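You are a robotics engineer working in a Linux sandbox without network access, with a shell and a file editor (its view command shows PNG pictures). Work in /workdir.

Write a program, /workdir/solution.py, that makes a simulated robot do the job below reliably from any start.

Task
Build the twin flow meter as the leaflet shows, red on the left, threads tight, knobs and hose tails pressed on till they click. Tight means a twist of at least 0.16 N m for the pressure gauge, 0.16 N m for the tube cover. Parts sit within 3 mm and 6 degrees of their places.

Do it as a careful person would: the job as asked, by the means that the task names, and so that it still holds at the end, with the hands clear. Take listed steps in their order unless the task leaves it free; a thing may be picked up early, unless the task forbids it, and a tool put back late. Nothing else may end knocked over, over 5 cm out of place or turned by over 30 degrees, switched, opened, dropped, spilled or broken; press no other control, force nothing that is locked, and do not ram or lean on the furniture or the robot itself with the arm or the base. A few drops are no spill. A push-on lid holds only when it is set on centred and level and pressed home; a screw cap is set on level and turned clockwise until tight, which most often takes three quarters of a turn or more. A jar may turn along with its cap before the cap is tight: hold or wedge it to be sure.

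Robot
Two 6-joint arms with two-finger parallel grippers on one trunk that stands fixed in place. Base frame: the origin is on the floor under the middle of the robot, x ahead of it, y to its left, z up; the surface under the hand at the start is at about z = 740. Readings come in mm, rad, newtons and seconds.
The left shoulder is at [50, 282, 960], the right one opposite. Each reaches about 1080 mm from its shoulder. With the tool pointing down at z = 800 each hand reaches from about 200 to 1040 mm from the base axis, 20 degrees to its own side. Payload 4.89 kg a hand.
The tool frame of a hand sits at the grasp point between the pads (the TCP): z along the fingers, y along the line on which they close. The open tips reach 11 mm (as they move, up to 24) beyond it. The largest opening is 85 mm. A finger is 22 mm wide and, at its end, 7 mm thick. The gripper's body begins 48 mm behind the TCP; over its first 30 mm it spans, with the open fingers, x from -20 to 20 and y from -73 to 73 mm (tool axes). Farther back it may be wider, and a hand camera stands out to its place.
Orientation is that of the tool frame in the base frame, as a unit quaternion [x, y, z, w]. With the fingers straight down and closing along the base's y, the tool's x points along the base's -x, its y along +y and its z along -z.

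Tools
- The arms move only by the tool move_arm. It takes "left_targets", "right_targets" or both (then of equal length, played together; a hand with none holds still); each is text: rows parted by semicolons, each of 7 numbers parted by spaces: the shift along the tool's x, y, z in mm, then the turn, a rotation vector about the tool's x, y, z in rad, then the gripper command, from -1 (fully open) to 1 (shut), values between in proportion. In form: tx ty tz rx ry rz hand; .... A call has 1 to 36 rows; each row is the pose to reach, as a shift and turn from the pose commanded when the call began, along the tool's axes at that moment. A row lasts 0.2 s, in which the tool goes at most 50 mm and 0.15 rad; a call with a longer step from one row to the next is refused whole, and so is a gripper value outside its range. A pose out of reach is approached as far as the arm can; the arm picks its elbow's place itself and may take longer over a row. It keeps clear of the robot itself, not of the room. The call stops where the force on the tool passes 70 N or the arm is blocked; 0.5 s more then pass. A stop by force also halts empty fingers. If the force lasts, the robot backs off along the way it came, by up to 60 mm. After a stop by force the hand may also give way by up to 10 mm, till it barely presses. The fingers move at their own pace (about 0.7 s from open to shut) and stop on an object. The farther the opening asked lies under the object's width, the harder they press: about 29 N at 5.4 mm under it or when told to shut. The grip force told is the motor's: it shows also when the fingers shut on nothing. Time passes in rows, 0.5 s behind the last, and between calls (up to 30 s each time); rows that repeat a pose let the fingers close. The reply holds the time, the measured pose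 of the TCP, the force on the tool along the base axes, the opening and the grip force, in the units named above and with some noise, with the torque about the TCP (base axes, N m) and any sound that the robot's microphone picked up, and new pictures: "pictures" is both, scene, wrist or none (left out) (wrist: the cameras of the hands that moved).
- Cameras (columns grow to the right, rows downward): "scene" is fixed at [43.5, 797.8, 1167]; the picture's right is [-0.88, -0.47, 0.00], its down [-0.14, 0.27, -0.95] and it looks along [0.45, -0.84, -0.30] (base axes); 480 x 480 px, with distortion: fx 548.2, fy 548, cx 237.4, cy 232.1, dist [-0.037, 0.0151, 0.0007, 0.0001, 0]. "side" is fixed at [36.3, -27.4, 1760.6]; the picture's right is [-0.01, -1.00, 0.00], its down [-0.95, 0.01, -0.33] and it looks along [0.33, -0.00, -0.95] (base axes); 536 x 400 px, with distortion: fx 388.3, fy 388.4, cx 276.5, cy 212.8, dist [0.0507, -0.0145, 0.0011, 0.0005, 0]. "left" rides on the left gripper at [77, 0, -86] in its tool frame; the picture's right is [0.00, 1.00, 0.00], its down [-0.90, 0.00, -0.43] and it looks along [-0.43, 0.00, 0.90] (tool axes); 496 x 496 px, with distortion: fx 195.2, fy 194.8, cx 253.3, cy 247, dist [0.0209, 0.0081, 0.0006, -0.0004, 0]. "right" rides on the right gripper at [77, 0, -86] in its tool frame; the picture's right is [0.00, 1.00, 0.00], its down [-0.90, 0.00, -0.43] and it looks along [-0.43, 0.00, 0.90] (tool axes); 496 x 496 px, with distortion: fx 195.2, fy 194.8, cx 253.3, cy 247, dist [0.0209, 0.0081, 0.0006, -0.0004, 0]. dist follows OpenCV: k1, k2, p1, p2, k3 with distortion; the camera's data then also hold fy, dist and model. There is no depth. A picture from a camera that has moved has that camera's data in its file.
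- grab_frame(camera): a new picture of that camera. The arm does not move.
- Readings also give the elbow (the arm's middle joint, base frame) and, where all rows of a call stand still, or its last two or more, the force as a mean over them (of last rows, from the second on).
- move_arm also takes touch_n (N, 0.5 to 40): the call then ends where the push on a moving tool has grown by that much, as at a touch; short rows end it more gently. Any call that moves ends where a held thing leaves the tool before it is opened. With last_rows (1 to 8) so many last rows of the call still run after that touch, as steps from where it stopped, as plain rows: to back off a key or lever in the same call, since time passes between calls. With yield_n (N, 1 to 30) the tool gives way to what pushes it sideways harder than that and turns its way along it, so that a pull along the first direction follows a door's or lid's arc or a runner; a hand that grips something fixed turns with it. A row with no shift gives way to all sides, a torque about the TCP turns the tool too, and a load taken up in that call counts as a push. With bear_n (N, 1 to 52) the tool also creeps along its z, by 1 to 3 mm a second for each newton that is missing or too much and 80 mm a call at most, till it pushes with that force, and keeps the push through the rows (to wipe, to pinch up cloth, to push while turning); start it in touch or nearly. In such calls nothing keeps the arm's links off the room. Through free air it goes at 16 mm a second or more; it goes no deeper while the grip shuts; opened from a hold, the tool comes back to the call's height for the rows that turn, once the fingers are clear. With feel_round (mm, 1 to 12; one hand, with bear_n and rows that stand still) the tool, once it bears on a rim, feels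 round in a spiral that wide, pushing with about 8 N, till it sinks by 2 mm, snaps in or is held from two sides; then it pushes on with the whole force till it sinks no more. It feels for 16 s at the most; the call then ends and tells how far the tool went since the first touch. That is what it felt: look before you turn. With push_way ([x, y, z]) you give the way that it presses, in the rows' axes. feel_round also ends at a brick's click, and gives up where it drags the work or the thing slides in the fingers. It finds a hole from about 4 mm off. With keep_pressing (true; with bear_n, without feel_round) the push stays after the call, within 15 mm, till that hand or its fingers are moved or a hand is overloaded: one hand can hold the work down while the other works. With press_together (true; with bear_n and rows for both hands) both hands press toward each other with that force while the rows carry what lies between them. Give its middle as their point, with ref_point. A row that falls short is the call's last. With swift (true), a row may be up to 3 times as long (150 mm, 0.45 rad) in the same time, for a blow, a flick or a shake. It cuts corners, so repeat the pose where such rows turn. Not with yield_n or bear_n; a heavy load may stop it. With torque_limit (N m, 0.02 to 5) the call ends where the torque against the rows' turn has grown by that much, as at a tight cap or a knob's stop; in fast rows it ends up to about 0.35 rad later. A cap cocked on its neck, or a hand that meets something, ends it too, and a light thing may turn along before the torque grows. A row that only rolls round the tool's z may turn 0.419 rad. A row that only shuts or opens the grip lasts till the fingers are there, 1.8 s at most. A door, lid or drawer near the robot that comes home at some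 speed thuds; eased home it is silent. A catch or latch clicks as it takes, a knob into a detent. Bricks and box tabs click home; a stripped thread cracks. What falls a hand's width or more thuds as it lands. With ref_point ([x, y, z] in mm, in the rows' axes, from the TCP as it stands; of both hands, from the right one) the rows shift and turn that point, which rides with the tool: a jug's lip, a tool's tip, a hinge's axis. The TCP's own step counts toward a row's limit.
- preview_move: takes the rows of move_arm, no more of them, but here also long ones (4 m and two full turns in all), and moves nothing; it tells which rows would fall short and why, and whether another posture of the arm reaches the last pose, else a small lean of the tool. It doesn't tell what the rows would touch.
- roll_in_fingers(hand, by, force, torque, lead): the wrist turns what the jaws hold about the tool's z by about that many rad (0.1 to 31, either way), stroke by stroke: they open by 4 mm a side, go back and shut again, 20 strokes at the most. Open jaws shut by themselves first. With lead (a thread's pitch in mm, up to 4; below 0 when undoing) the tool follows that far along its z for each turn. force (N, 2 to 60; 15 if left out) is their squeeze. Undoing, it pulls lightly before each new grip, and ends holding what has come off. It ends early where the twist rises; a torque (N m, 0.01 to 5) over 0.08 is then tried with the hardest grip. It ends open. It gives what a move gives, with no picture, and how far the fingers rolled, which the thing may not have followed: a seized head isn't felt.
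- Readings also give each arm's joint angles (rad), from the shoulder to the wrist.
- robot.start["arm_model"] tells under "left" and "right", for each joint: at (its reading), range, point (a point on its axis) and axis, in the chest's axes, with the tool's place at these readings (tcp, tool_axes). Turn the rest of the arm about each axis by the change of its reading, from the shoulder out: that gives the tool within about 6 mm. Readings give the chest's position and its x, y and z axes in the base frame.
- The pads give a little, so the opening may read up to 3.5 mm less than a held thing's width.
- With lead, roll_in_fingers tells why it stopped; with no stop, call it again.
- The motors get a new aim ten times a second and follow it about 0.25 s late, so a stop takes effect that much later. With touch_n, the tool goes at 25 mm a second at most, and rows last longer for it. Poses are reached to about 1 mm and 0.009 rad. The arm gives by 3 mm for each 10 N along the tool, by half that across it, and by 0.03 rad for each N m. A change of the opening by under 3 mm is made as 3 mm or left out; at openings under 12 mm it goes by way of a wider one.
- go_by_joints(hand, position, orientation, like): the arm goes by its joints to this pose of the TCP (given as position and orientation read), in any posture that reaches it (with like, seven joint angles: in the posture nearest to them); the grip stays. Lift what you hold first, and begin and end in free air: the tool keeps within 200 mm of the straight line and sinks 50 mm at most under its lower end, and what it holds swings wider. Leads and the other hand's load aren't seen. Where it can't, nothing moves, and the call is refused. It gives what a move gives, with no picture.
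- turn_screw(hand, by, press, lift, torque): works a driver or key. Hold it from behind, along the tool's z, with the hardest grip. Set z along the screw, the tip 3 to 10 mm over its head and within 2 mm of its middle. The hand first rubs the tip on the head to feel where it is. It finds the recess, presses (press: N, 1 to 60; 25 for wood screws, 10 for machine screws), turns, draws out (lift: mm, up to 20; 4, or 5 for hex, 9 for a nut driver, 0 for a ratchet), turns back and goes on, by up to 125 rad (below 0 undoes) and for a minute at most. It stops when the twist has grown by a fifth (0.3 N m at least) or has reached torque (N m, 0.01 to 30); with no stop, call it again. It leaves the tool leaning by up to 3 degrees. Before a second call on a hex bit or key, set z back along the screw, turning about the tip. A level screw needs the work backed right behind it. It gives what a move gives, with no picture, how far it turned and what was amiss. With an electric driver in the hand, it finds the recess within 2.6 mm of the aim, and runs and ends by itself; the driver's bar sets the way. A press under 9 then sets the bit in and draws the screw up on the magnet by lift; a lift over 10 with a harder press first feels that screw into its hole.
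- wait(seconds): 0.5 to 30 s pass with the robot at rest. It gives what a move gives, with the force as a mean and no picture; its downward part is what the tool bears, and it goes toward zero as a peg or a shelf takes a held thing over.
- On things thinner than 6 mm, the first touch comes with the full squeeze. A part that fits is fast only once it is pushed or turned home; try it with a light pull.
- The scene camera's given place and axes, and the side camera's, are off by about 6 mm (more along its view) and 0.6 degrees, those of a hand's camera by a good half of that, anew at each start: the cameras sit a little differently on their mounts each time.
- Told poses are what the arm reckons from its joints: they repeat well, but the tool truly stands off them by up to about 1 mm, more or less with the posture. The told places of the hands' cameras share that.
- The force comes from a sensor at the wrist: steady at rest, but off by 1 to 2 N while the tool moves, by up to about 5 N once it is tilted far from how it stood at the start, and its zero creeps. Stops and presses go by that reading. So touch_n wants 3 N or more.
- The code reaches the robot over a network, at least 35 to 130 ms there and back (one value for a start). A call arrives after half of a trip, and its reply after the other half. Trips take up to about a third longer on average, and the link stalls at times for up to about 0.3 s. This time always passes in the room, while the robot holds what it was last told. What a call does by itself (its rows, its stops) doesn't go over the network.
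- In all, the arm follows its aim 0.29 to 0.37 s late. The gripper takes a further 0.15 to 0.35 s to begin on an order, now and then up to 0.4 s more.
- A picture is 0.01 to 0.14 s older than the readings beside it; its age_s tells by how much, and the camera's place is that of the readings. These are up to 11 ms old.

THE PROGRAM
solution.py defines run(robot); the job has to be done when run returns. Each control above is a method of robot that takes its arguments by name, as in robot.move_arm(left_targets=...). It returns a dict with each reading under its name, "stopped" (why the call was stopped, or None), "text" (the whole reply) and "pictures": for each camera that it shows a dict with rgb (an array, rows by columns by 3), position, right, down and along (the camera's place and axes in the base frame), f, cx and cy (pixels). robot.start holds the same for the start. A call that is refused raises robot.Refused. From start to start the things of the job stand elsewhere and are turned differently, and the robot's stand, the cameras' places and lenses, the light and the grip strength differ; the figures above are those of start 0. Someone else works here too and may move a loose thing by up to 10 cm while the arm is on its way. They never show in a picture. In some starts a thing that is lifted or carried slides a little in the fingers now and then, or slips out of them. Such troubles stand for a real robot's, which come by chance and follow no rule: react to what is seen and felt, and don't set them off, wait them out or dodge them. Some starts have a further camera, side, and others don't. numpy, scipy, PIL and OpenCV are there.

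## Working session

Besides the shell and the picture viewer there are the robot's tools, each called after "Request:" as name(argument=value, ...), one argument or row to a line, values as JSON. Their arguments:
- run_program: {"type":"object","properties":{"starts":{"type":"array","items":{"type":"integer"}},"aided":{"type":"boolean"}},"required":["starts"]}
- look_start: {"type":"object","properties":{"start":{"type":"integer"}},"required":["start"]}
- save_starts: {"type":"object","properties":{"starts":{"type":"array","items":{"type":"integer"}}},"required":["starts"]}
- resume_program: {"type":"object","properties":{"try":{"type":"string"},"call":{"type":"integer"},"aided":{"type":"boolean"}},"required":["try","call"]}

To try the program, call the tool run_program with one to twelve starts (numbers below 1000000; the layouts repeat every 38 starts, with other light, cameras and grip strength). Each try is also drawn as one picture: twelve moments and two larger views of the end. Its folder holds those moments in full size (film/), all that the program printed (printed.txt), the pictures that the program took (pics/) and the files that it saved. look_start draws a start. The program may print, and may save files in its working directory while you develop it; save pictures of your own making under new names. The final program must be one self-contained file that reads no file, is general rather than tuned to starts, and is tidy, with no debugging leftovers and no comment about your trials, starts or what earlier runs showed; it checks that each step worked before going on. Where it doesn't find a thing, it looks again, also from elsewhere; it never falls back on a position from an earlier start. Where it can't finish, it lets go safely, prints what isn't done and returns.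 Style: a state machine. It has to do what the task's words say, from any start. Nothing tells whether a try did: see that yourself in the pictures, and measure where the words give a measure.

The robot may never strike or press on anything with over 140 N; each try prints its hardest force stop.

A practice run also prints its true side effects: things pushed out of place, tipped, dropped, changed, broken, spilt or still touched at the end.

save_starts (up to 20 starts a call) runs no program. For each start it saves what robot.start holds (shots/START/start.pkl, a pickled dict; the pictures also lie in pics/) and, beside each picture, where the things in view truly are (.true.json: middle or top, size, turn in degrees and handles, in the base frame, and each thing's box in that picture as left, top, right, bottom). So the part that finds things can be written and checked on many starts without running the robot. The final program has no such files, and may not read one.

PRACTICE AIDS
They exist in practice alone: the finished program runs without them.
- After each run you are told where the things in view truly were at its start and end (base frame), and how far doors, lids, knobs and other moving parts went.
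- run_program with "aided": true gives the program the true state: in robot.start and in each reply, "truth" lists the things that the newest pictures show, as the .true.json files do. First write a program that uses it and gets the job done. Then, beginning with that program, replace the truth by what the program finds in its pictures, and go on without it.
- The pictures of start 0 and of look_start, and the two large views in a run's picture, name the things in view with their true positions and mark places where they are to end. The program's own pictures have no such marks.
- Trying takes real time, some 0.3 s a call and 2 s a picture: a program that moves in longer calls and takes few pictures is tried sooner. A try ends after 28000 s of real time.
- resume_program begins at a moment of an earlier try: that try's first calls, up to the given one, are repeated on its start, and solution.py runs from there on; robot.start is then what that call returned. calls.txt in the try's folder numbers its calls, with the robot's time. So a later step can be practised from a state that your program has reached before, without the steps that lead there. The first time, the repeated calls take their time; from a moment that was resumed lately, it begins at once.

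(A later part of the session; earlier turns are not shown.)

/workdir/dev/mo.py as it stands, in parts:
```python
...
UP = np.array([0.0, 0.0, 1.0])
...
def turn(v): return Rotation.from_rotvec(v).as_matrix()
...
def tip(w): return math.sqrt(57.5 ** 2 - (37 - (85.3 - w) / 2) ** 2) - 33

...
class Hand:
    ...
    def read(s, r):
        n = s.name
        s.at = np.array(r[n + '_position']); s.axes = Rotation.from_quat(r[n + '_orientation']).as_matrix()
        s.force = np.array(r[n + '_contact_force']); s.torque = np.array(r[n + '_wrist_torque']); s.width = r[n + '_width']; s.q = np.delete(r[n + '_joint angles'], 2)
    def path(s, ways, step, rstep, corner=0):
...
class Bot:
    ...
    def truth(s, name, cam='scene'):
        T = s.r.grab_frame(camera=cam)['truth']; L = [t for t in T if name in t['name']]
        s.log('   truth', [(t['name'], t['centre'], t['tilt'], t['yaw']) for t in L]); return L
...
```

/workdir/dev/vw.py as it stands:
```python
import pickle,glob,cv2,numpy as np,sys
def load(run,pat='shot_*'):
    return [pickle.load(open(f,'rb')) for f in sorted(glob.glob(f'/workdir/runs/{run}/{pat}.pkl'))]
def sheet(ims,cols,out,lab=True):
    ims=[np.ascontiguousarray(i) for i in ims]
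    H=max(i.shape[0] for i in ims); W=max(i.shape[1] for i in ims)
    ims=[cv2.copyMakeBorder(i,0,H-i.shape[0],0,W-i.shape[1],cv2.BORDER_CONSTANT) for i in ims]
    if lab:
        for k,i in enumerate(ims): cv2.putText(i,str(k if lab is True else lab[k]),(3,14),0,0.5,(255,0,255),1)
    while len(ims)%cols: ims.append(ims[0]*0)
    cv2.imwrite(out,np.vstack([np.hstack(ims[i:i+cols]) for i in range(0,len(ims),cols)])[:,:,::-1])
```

View /tmp/a.png

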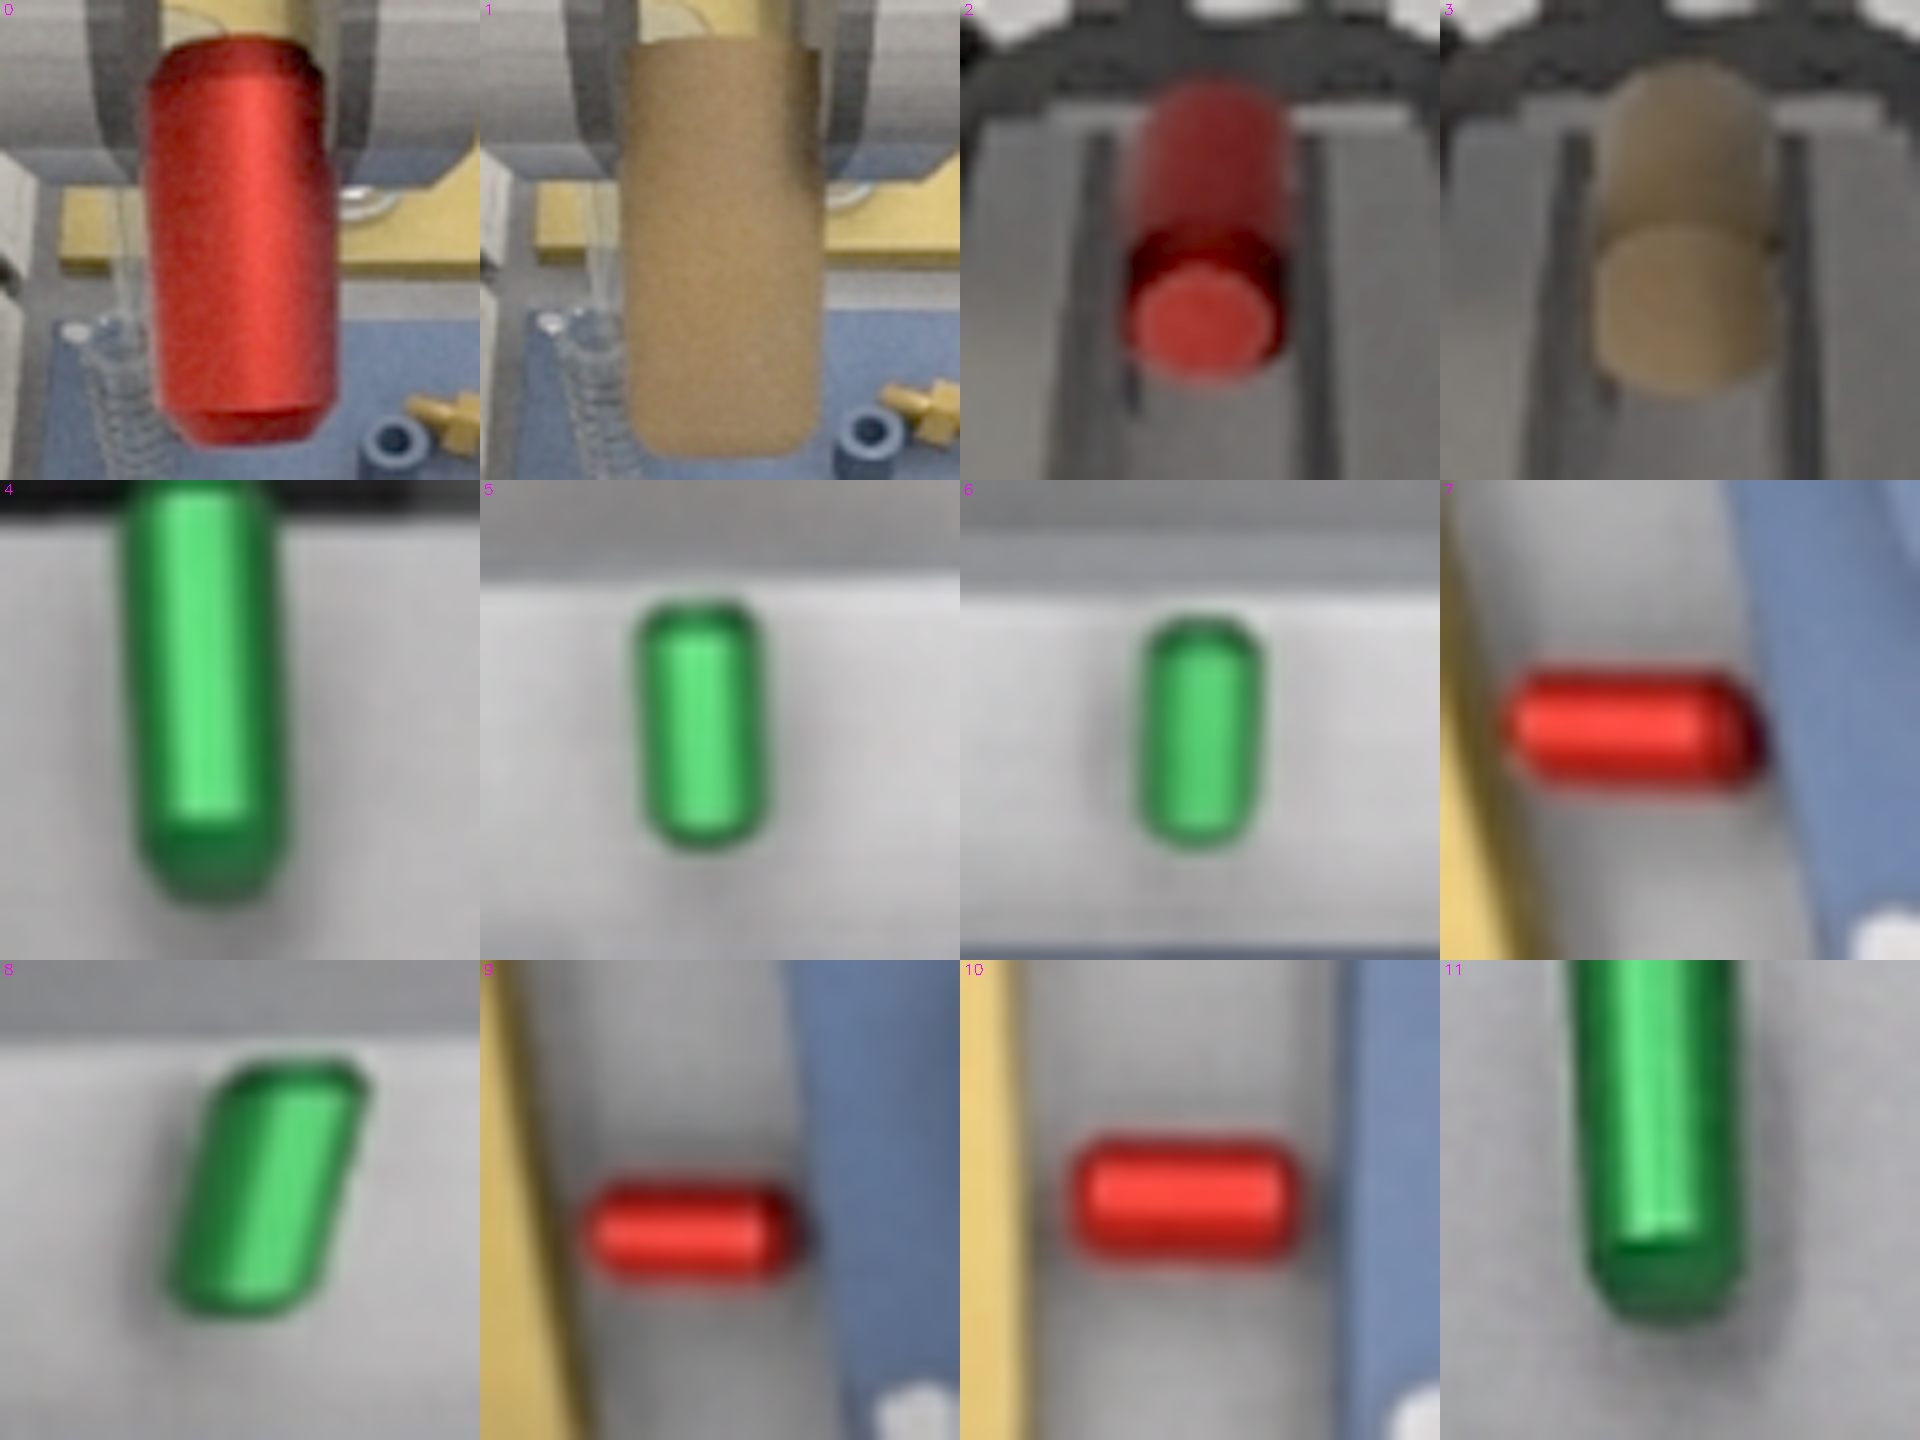

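```bash
cd /workdir
cat > dev/vis.py <<'E'
import math
import cv2
import numpy as np
from scipy import ndimage
from scipy.optimize import least_squares
from scipy.spatial.transform import Rotation
from mo import UP, unit, turn, frame, heading, down, tip


def unit(v):
    v = np.asarray(v, float)
    return v / np.maximum(np.linalg.norm(v, axis=-1, keepdims=True), 1e-9)


def corners(x, y, z):
    return np.array(np.meshgrid(x, y, z)).reshape(3, -1).T


def finger_boxes(gap):
    h, end = gap / 2, tip(gap)
    boxes = [((-11, 11), (h, h + 7.5), (end - 37.5, end)),
             ((-13.5, 13.5), (h, h + 14), (end - 45, end - 30)),
             ((-13.5, 13.5), (h, h + 26), (end - 60, end - 42)),
             ((-20, 20), (h, max(h + 31, 64)), (-95, end - 58))]
    return boxes + [(x, (-y[1], -y[0]), z) for x, y, z in boxes]


class View:
    def __init__(self, hand, picture):
        self.hand = hand
        self.focal = np.array([picture["f"], picture["fy"]])
        self.middle = np.array([picture["cx"], picture["cy"]])
        self.dist = picture["dist"]
        self.told_place = np.array(picture["position"], float)
        self.told_axes = Rotation.from_matrix(np.column_stack([picture[k] for k in ("right", "down", "along")])).as_matrix()
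        self.correct()
        self.open = np.ones(picture["rgb"].shape[:2], np.uint8)
        self.open[:4] = self.open[380:] = self.open[:, :4] = self.open[:, -4:] = 0
        for box in finger_boxes(hand.width):
            outline = self.project(hand.at + corners(*box) @ hand.axes.T)
            cv2.fillConvexPoly(self.open, cv2.convexHull(outline.round().astype(np.int32)), 0)
        rgb = picture["rgb"].astype(np.float32)
        pale = rgb[::3, ::3][self.open[::3, ::3] > 0]
        pale = pale[(pale.max(1) < 250) & (pale.min(1) > 70)]
        cast = np.ones(3, np.float32)
        for spread in (0.25, 0.12):
            even = pale / cast
            grey = pale[np.ptp(even, axis=1) < spread * even.max(1)]
            if len(grey) > 200:
                cast = np.median(grey / grey.mean(1, keepdims=True), axis=0)
        self.image = rgb / cast

    def correct(self, mount=None):
        mount = self.hand.mount if mount is None else mount
        self.place = self.told_place + self.told_axes @ mount[:3]
        self.axes = self.told_axes @ turn(mount[3:] / 100)

    def project(self, points):
        q = (points - self.place) @ self.axes
        depth = np.maximum(q[..., 2], 1)
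        x, y = np.clip(q[..., 0] / depth, -2, 2), np.clip(q[..., 1] / depth, -2, 2)
        k1, k2, p1, p2, _ = self.dist
        r2 = x * x + y * y
        g = 1 + r2 * (k1 + k2 * r2) + 2 * (p1 * y + p2 * x)
        return np.stack([x * g + p2 * r2, y * g + p1 * r2], -1) * self.focal + self.middle


def sample(image, pixels, how=cv2.INTER_LINEAR):
    flat = pixels.reshape(-1, 2).astype(np.float32)
    padded = np.resize(flat, (len(flat) // 512 + 1, 512, 2))
    values = cv2.remap(image, padded, None, how)
    return values.reshape(-1, *image.shape[2:])[:len(flat)].reshape(pixels.shape[:-1] + image.shape[2:])


def find_edges(view, points, normals, reach):
    pixels = view.project(points)
    along = unit(view.project(points + 0.1 * unit(np.cross(normals, points - view.place))) - pixels)
    across = along[:, ::-1] * [1, -1]
    steps = np.arange(-reach - 1, reach + 1.01, 0.5)
    line = pixels[:, None] + steps[:, None] * across[:, None]
    colours = sum(sample(view.image, line + k * along[:, None], cv2.INTER_CUBIC) for k in (-0.7, 0, 0.7)) / 3
    slope = np.linalg.norm(colours[:, 2:] - colours[:, :-2], axis=2)
    before, here, after = slope[:, :-2], slope[:, 1:-1], slope[:, 2:]
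    peaks = np.where((here >= before) & (here >= after), here * np.exp(-0.7 * (steps[2:-2] / reach) ** 2), 0)
    best = np.arange(len(points)), peaks.argmax(1)
    bend = np.minimum(before[best] - 2 * here[best] + after[best], -1e-6)
    shift = steps[2:-2][best[1]] + 0.25 * (before[best] - after[best]) / bend
    seen = sample(view.open, pixels, cv2.INTER_NEAREST) > 0
    weight = np.clip(peaks[best] / 12 - 0.25, 0, 1) * seen
    return pixels + shift[:, None] * across, across, weight, seen


def fit_edges(views, outline, start, spread, reaches, prepare=None):
    """Gauss-Newton"""
    start, spread = np.array(start, float), np.array(spread, float)
    state = start.copy()
    for reach in reaches:
        if prepare: prepare(state)
        found = [find_edges(v, *outline(state, v), reach) for v in views]
        weight = np.concatenate([f[2] for f in found])

        def misses(s):
            if prepare: prepare(s)
            return np.concatenate([((v.project(outline(s, v)[0]) - f[0]) * f[1]).sum(1) for v, f in zip(views, found)])

        miss = misses(state)
        slopes = np.column_stack([(misses(state + 0.01 * e) - miss) / 0.01 for e in np.eye(len(state))])
        step = np.zeros(len(state))
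        for _ in range(5):
            w = weight / (1 + ((miss + slopes @ step) / (0.25 * reach)) ** 2)
            normal = slopes.T @ (slopes * w[:, None]) + np.diag(spread ** -2)
            step = -np.linalg.solve(normal, slopes.T @ (w * miss) + (state - start) / spread ** 2)
        state = state + step
    miss = misses(state)
    seen = np.concatenate([f[3] for f in found])
    return state, (weight * (np.abs(miss) < 0.8)).sum() / max(seen.sum(), 1), miss, weight


def rectangle(x, y, count):
    t = (np.arange(count) + 0.5) / count * 0.8 + 0.1
    points = [(x[0] + (x[1] - x[0]) * k, v, 0) for v in y for k in t] + [(u, y[0] + (y[1] - y[0]) * k, 0) for u in x for k in t]
    return np.array(points), np.repeat([[0, -1, 0], [0, 1, 0], [-1, 0, 0], [1, 0, 0]], count, 0)


FACE = [np.vstack(p) for p in zip(rectangle((-46.8, 46.8), (-104.2, 104.2), 12), rectangle((-42, -16), (10, 22), 4), rectangle((-42, -16), (-22, -10), 4))]


def block_outline(state, view):
    rot = turn(UP * state[3] / 100)
    points, normals = state[:3] + FACE[0] @ rot.T, FACE[1] @ rot.T
    ray = points - view.place
    return points, unit(np.cross(np.cross(UP, normals), ray))
E
cat > /tmp/t.py <<'E'
import sys; sys.path.insert(0,'/workdir/dev')
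from vis import *
from vw import *
import time
class H: pass
def views(run,pat='shot_*'):
    hands={}; out=[]
    for d in load(run,pat):
        h=hands.setdefault(d['hand'],H()); h.name=d['hand']; h.mount=np.zeros(6); h.at=d['p']; h.axes=d['R']; h.width=d['state'][h.name+'_width']
        out.append(View(h,d))
    return out,hands
for s in (1,2,5,6,8,10):
    V,hands=views('006_start%d'%s); O=pickle.load(open('/workdir/runs/006_start%d/truth.pkl'%s,'rb'))['O']; O[2]=786
    for h in hands.values():
        W=[v for i,v in enumerate(V) if v.hand is h]
        t0=time.time()
        def prep(st):
            for v in W: v.correct(st[4:])
        st,q,miss,w=fit_edges(W,block_outline,[*O,0,0,0,0,0,0,0],[20,20,.01,10,5,5,8,1,1,1],(10,7,5,3,2,1.5,1.5),prep)
        print(s,h.name,len(W),(st[:3]-O).round(2),st[3].round(2),st[4:].round(2),round(q,2),np.median(abs(miss[w>.5])).round(2),round(time.time()-t0,2))
E
python3 /tmp/t.py
```

```text
1 left 12 [-0.95  1.19  0.  ] 0.07 [ 4.32  0.49  1.55 -0.2   0.08  0.26] 0.89 0.26 0.12
1 right 12 [-0.97 -0.1  -0.  ] -0.17 [-1.17  0.89 -3.64  0.05 -0.1  -0.47] 0.9 0.24 0.12
2 left 12 [-1.31 -0.72 -0.  ] 0.03 [-4.29  1.9  -2.84 -0.28  0.34  0.35] 0.91 0.26 0.12
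2 right 12 [-0.09 -1.38 -0.  ] -0.21 [-3.37 -0.49 -3.67  0.04 -0.38 -0.2 ] 0.9 0.26 0.12
5 left 12 [ 0.01 -0.81 -0.  ] -0.0 [-2.44  2.53 -3.26  0.2  -0.35  0.95] 0.93 0.26 0.12
5 right 12 [ 0.92 -0.92 -0.  ] -0.27 [-0.76  1.37  1.71 -0.03 -0.15 -0.29] 0.88 0.32 0.12
6 left 13 [ 0.33 -0.4  -0.  ] 0.02 [ 0.62  0.43 -4.4   0.04  0.54  0.22] 0.89 0.28 0.13
6 right 11 [-0.29  1.47 -0.  ] 0.22 [ 4.95  0.82 -0.77 -0.36 -0.11 -0.48] 0.86 0.23 0.11
8 left 12 [ 0.69 -0.44 -0.  ] 0.29 [-0.68  4.88 -4.88  0.22 -0.21 -0.02] 0.87 0.25 0.12
8 right 12 [ 0.82  0.7  -0.  ] -0.03 [-2.15 -1.   -5.67  0.56 -0.25 -0.01] 0.87 0.29 0.12
10 left 11 [-0.35 -0.67  0.  ] 0.31 [ 2.73 -0.14  7.58  0.54 -0.51 -0.24] 0.87 0.29 0.11
10 right 14 [ 0.93 -0.6   0.  ] -0.11 [ 1.63  0.79  4.38  0.26 -0.18  0.49] 0.87 0.31 0.14
```

```bash
cd /workdir && cat > dev/data.py <<'E'
import sys; sys.path.insert(0,'/workdir/dev')
from vis import *
from vw import *
class H: pass
def views(run,pat='shot_*'):
    hands={}; out=[]
    for d in load(run,pat):
        h=hands.setdefault(d['hand'],H()); h.name=d['hand']; h.mount=np.zeros(6); h.at=d['p']; h.axes=d['R']; h.width=d['state'][h.name+'_width']
        out.append(View(h,d))
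    return out,hands
def calibrated(run):
    V,hands=views(run); T=pickle.load(open('/workdir/runs/%s/truth.pkl'%run,'rb')); O=T['O']; O[2]=786
    for h in hands.values():
        W=[v for v in V if v.hand is h]
        def prep(st):
            for v in W: v.correct(st[4:])
        st,q,miss,w=fit_edges(W,block_outline,[*O,0,0,0,0,0,0,0],[20,20,.01,10,5,5,8,1,1,1],(10,7,5,3,2,1.5,1.5),prep)
        h.mount=st[4:]; h.block=st[:4]
    return V,O,T['T']
E
cat > /tmp/t.py <<'E'
import sys; sys.path.insert(0,'/workdir/dev')
from data import *
import collections
C=collections.defaultdict(list); ims=[]
for s in (1,2,5,6,8,10):
    V,O,T=calibrated('006_start%d'%s)
    P=[(t['name'],np.array(t['centre'],float),2) for t in T if any(k in t['name'] for k in ('valve knob','float','filter','tail','gauge','contact','diffuser'))]
    P+=[('patch red',O+[-29,16,0],2),('patch green',O+[-29,-16,0],2),('top',O+[0,30,0],2),('blue',O+[-60,80,-36],8),('blue',O+[80,0,-36],8),('greenmat',O+[70,350,-36],5),('greenmat',O+[-70,300,-36],5),('yellow',O+[30,-250,-36],5),('yellow',O+[120,-280,-36],5),('table',O+[-105,60,-46],4),('table',O+[0,-217,-46],3),('leaflet',O+[180,0,-39],2)]
    for n,c,r in P:
        for v in V:
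            q=c+np.random.uniform(-r,r,(12,3))*[1,1,0]; uv=v.project(q)
            if sample(v.open,uv,0).min() and np.linalg.norm((c-v.place)[:2])<(v.place-c)[2]*.8: C[n]+=list(sample(v.image,uv))
    x=np.arange(200,-150,-1.5); y=np.arange(420,-420,-1.5)
    G=np.stack([*np.meshgrid(y+O[1],x+O[0])[::-1],np.full((len(x),len(y)),750.)],-1)
    A=np.array([np.where(sample(v.open,v.project(G),0)[...,None]>0,sample(v.image,v.project(G)),np.nan) for v in V])
    ims.append(np.nan_to_num(np.nanmedian(A,0)).clip(0,255).astype(np.uint8))
sheet(ims,3,'/tmp/a.png')
for n,c in C.items():
    c=np.array(c,np.float32); h=cv2.cvtColor(c[None]/255,cv2.COLOR_RGB2HSV)[0]; h[:,0]=(h[:,0]+60)%360-60
    print('%-18s'%n,len(c),'H',np.percentile(h[:,0],[3,15,50,85,97]).round(),'S',np.percentile(h[:,1],[3,15,50,85,97]).round(2),'V',np.percentile(h[:,2],[3,15,50,85,97]).round(2))
E
python3 /tmp/t.py 2>&1 | grep -v -i warn
```

```text
  ims.append(np.nan_to_num(np.nanmedian(A,0)).clip(0,255).astype(np.uint8))
sintered filter    684 H [30. 31. 33. 34. 35.] S [0.38 0.44 0.49 0.53 0.55] V [0.19 0.33 0.54 0.63 0.72]
red float          660 H [-8. -3.  2.  3.  3.] S [0.67 0.75 0.82 0.89 0.94] V [0.2  0.31 0.45 0.84 0.96]
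green float        552 H [132. 133. 134. 136. 144.] S [0.56 0.61 0.68 0.77 0.87] V [0.21 0.26 0.43 0.75 0.88]
pressure gauge     852 H [-22.  11.  42. 226. 258.] S [0.01 0.02 0.04 0.07 0.11] V [0.18 0.64 0.9  1.01 1.04]
red valve knob     732 H [0. 1. 2. 2. 2.] S [0.49 0.57 0.64 0.72 0.78] V [0.49 0.7  0.83 0.96 0.99]
hose tail          1584 H [36. 39. 41. 45. 57.] S [0.26 0.51 0.61 0.72 0.84] V [0.28 0.38 0.63 0.87 0.99]
green valve knob   612 H [127. 128. 130. 131. 134.] S [0.36 0.44 0.51 0.57 0.62] V [0.54 0.58 0.66 0.74 0.78]
gas diffuser       552 H [ 60.  92. 117. 136. 166.] S [0.05 0.11 0.13 0.17 0.2 ] V [0.14 0.16 0.2  0.25 0.48]
heavy contact tip  360 H [22. 27. 34. 39. 46.] S [0.43 0.52 0.59 0.63 0.67] V [0.2  0.22 0.26 0.43 0.73]
patch red          936 H [-1.  0.  2.  2.  2.] S [0.57 0.62 0.64 0.68 0.71] V [0.72 0.79 0.85 0.94 0.99]
patch green        876 H [127. 128. 130. 132. 133.] S [0.44 0.46 0.49 0.52 0.56] V [0.57 0.62 0.68 0.77 0.88]
top                924 H [-35.  19. 229. 259. 281.] S [0.   0.01 0.02 0.04 0.08] V [0.7  0.78 0.92 1.01 1.06]
blue               1944 H [ 38. 218. 220. 222. 233.] S [0.02 0.22 0.33 0.37 0.48] V [0.28 0.36 0.47 0.64 1.  ]
greenmat           684 H [134. 137. 144. 149. 153.] S [0.19 0.2  0.23 0.25 0.26] V [0.33 0.37 0.42 0.47 0.51]
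yellow             936 H [43. 43. 44. 45. 45.] S [0.49 0.51 0.54 0.56 0.57] V [0.63 0.7  0.82 0.92 0.98]
table              1164 H [-28.  85. 207. 233. 261.] S [0.   0.   0.02 0.05 0.08] V [0.4  0.48 0.6  0.71 0.82]
leaflet            672 H [23. 33. 39. 46. 57.] S [0.02 0.04 0.06 0.09 0.1 ] V [0.34 0.5  0.6  0.72 0.88]
```

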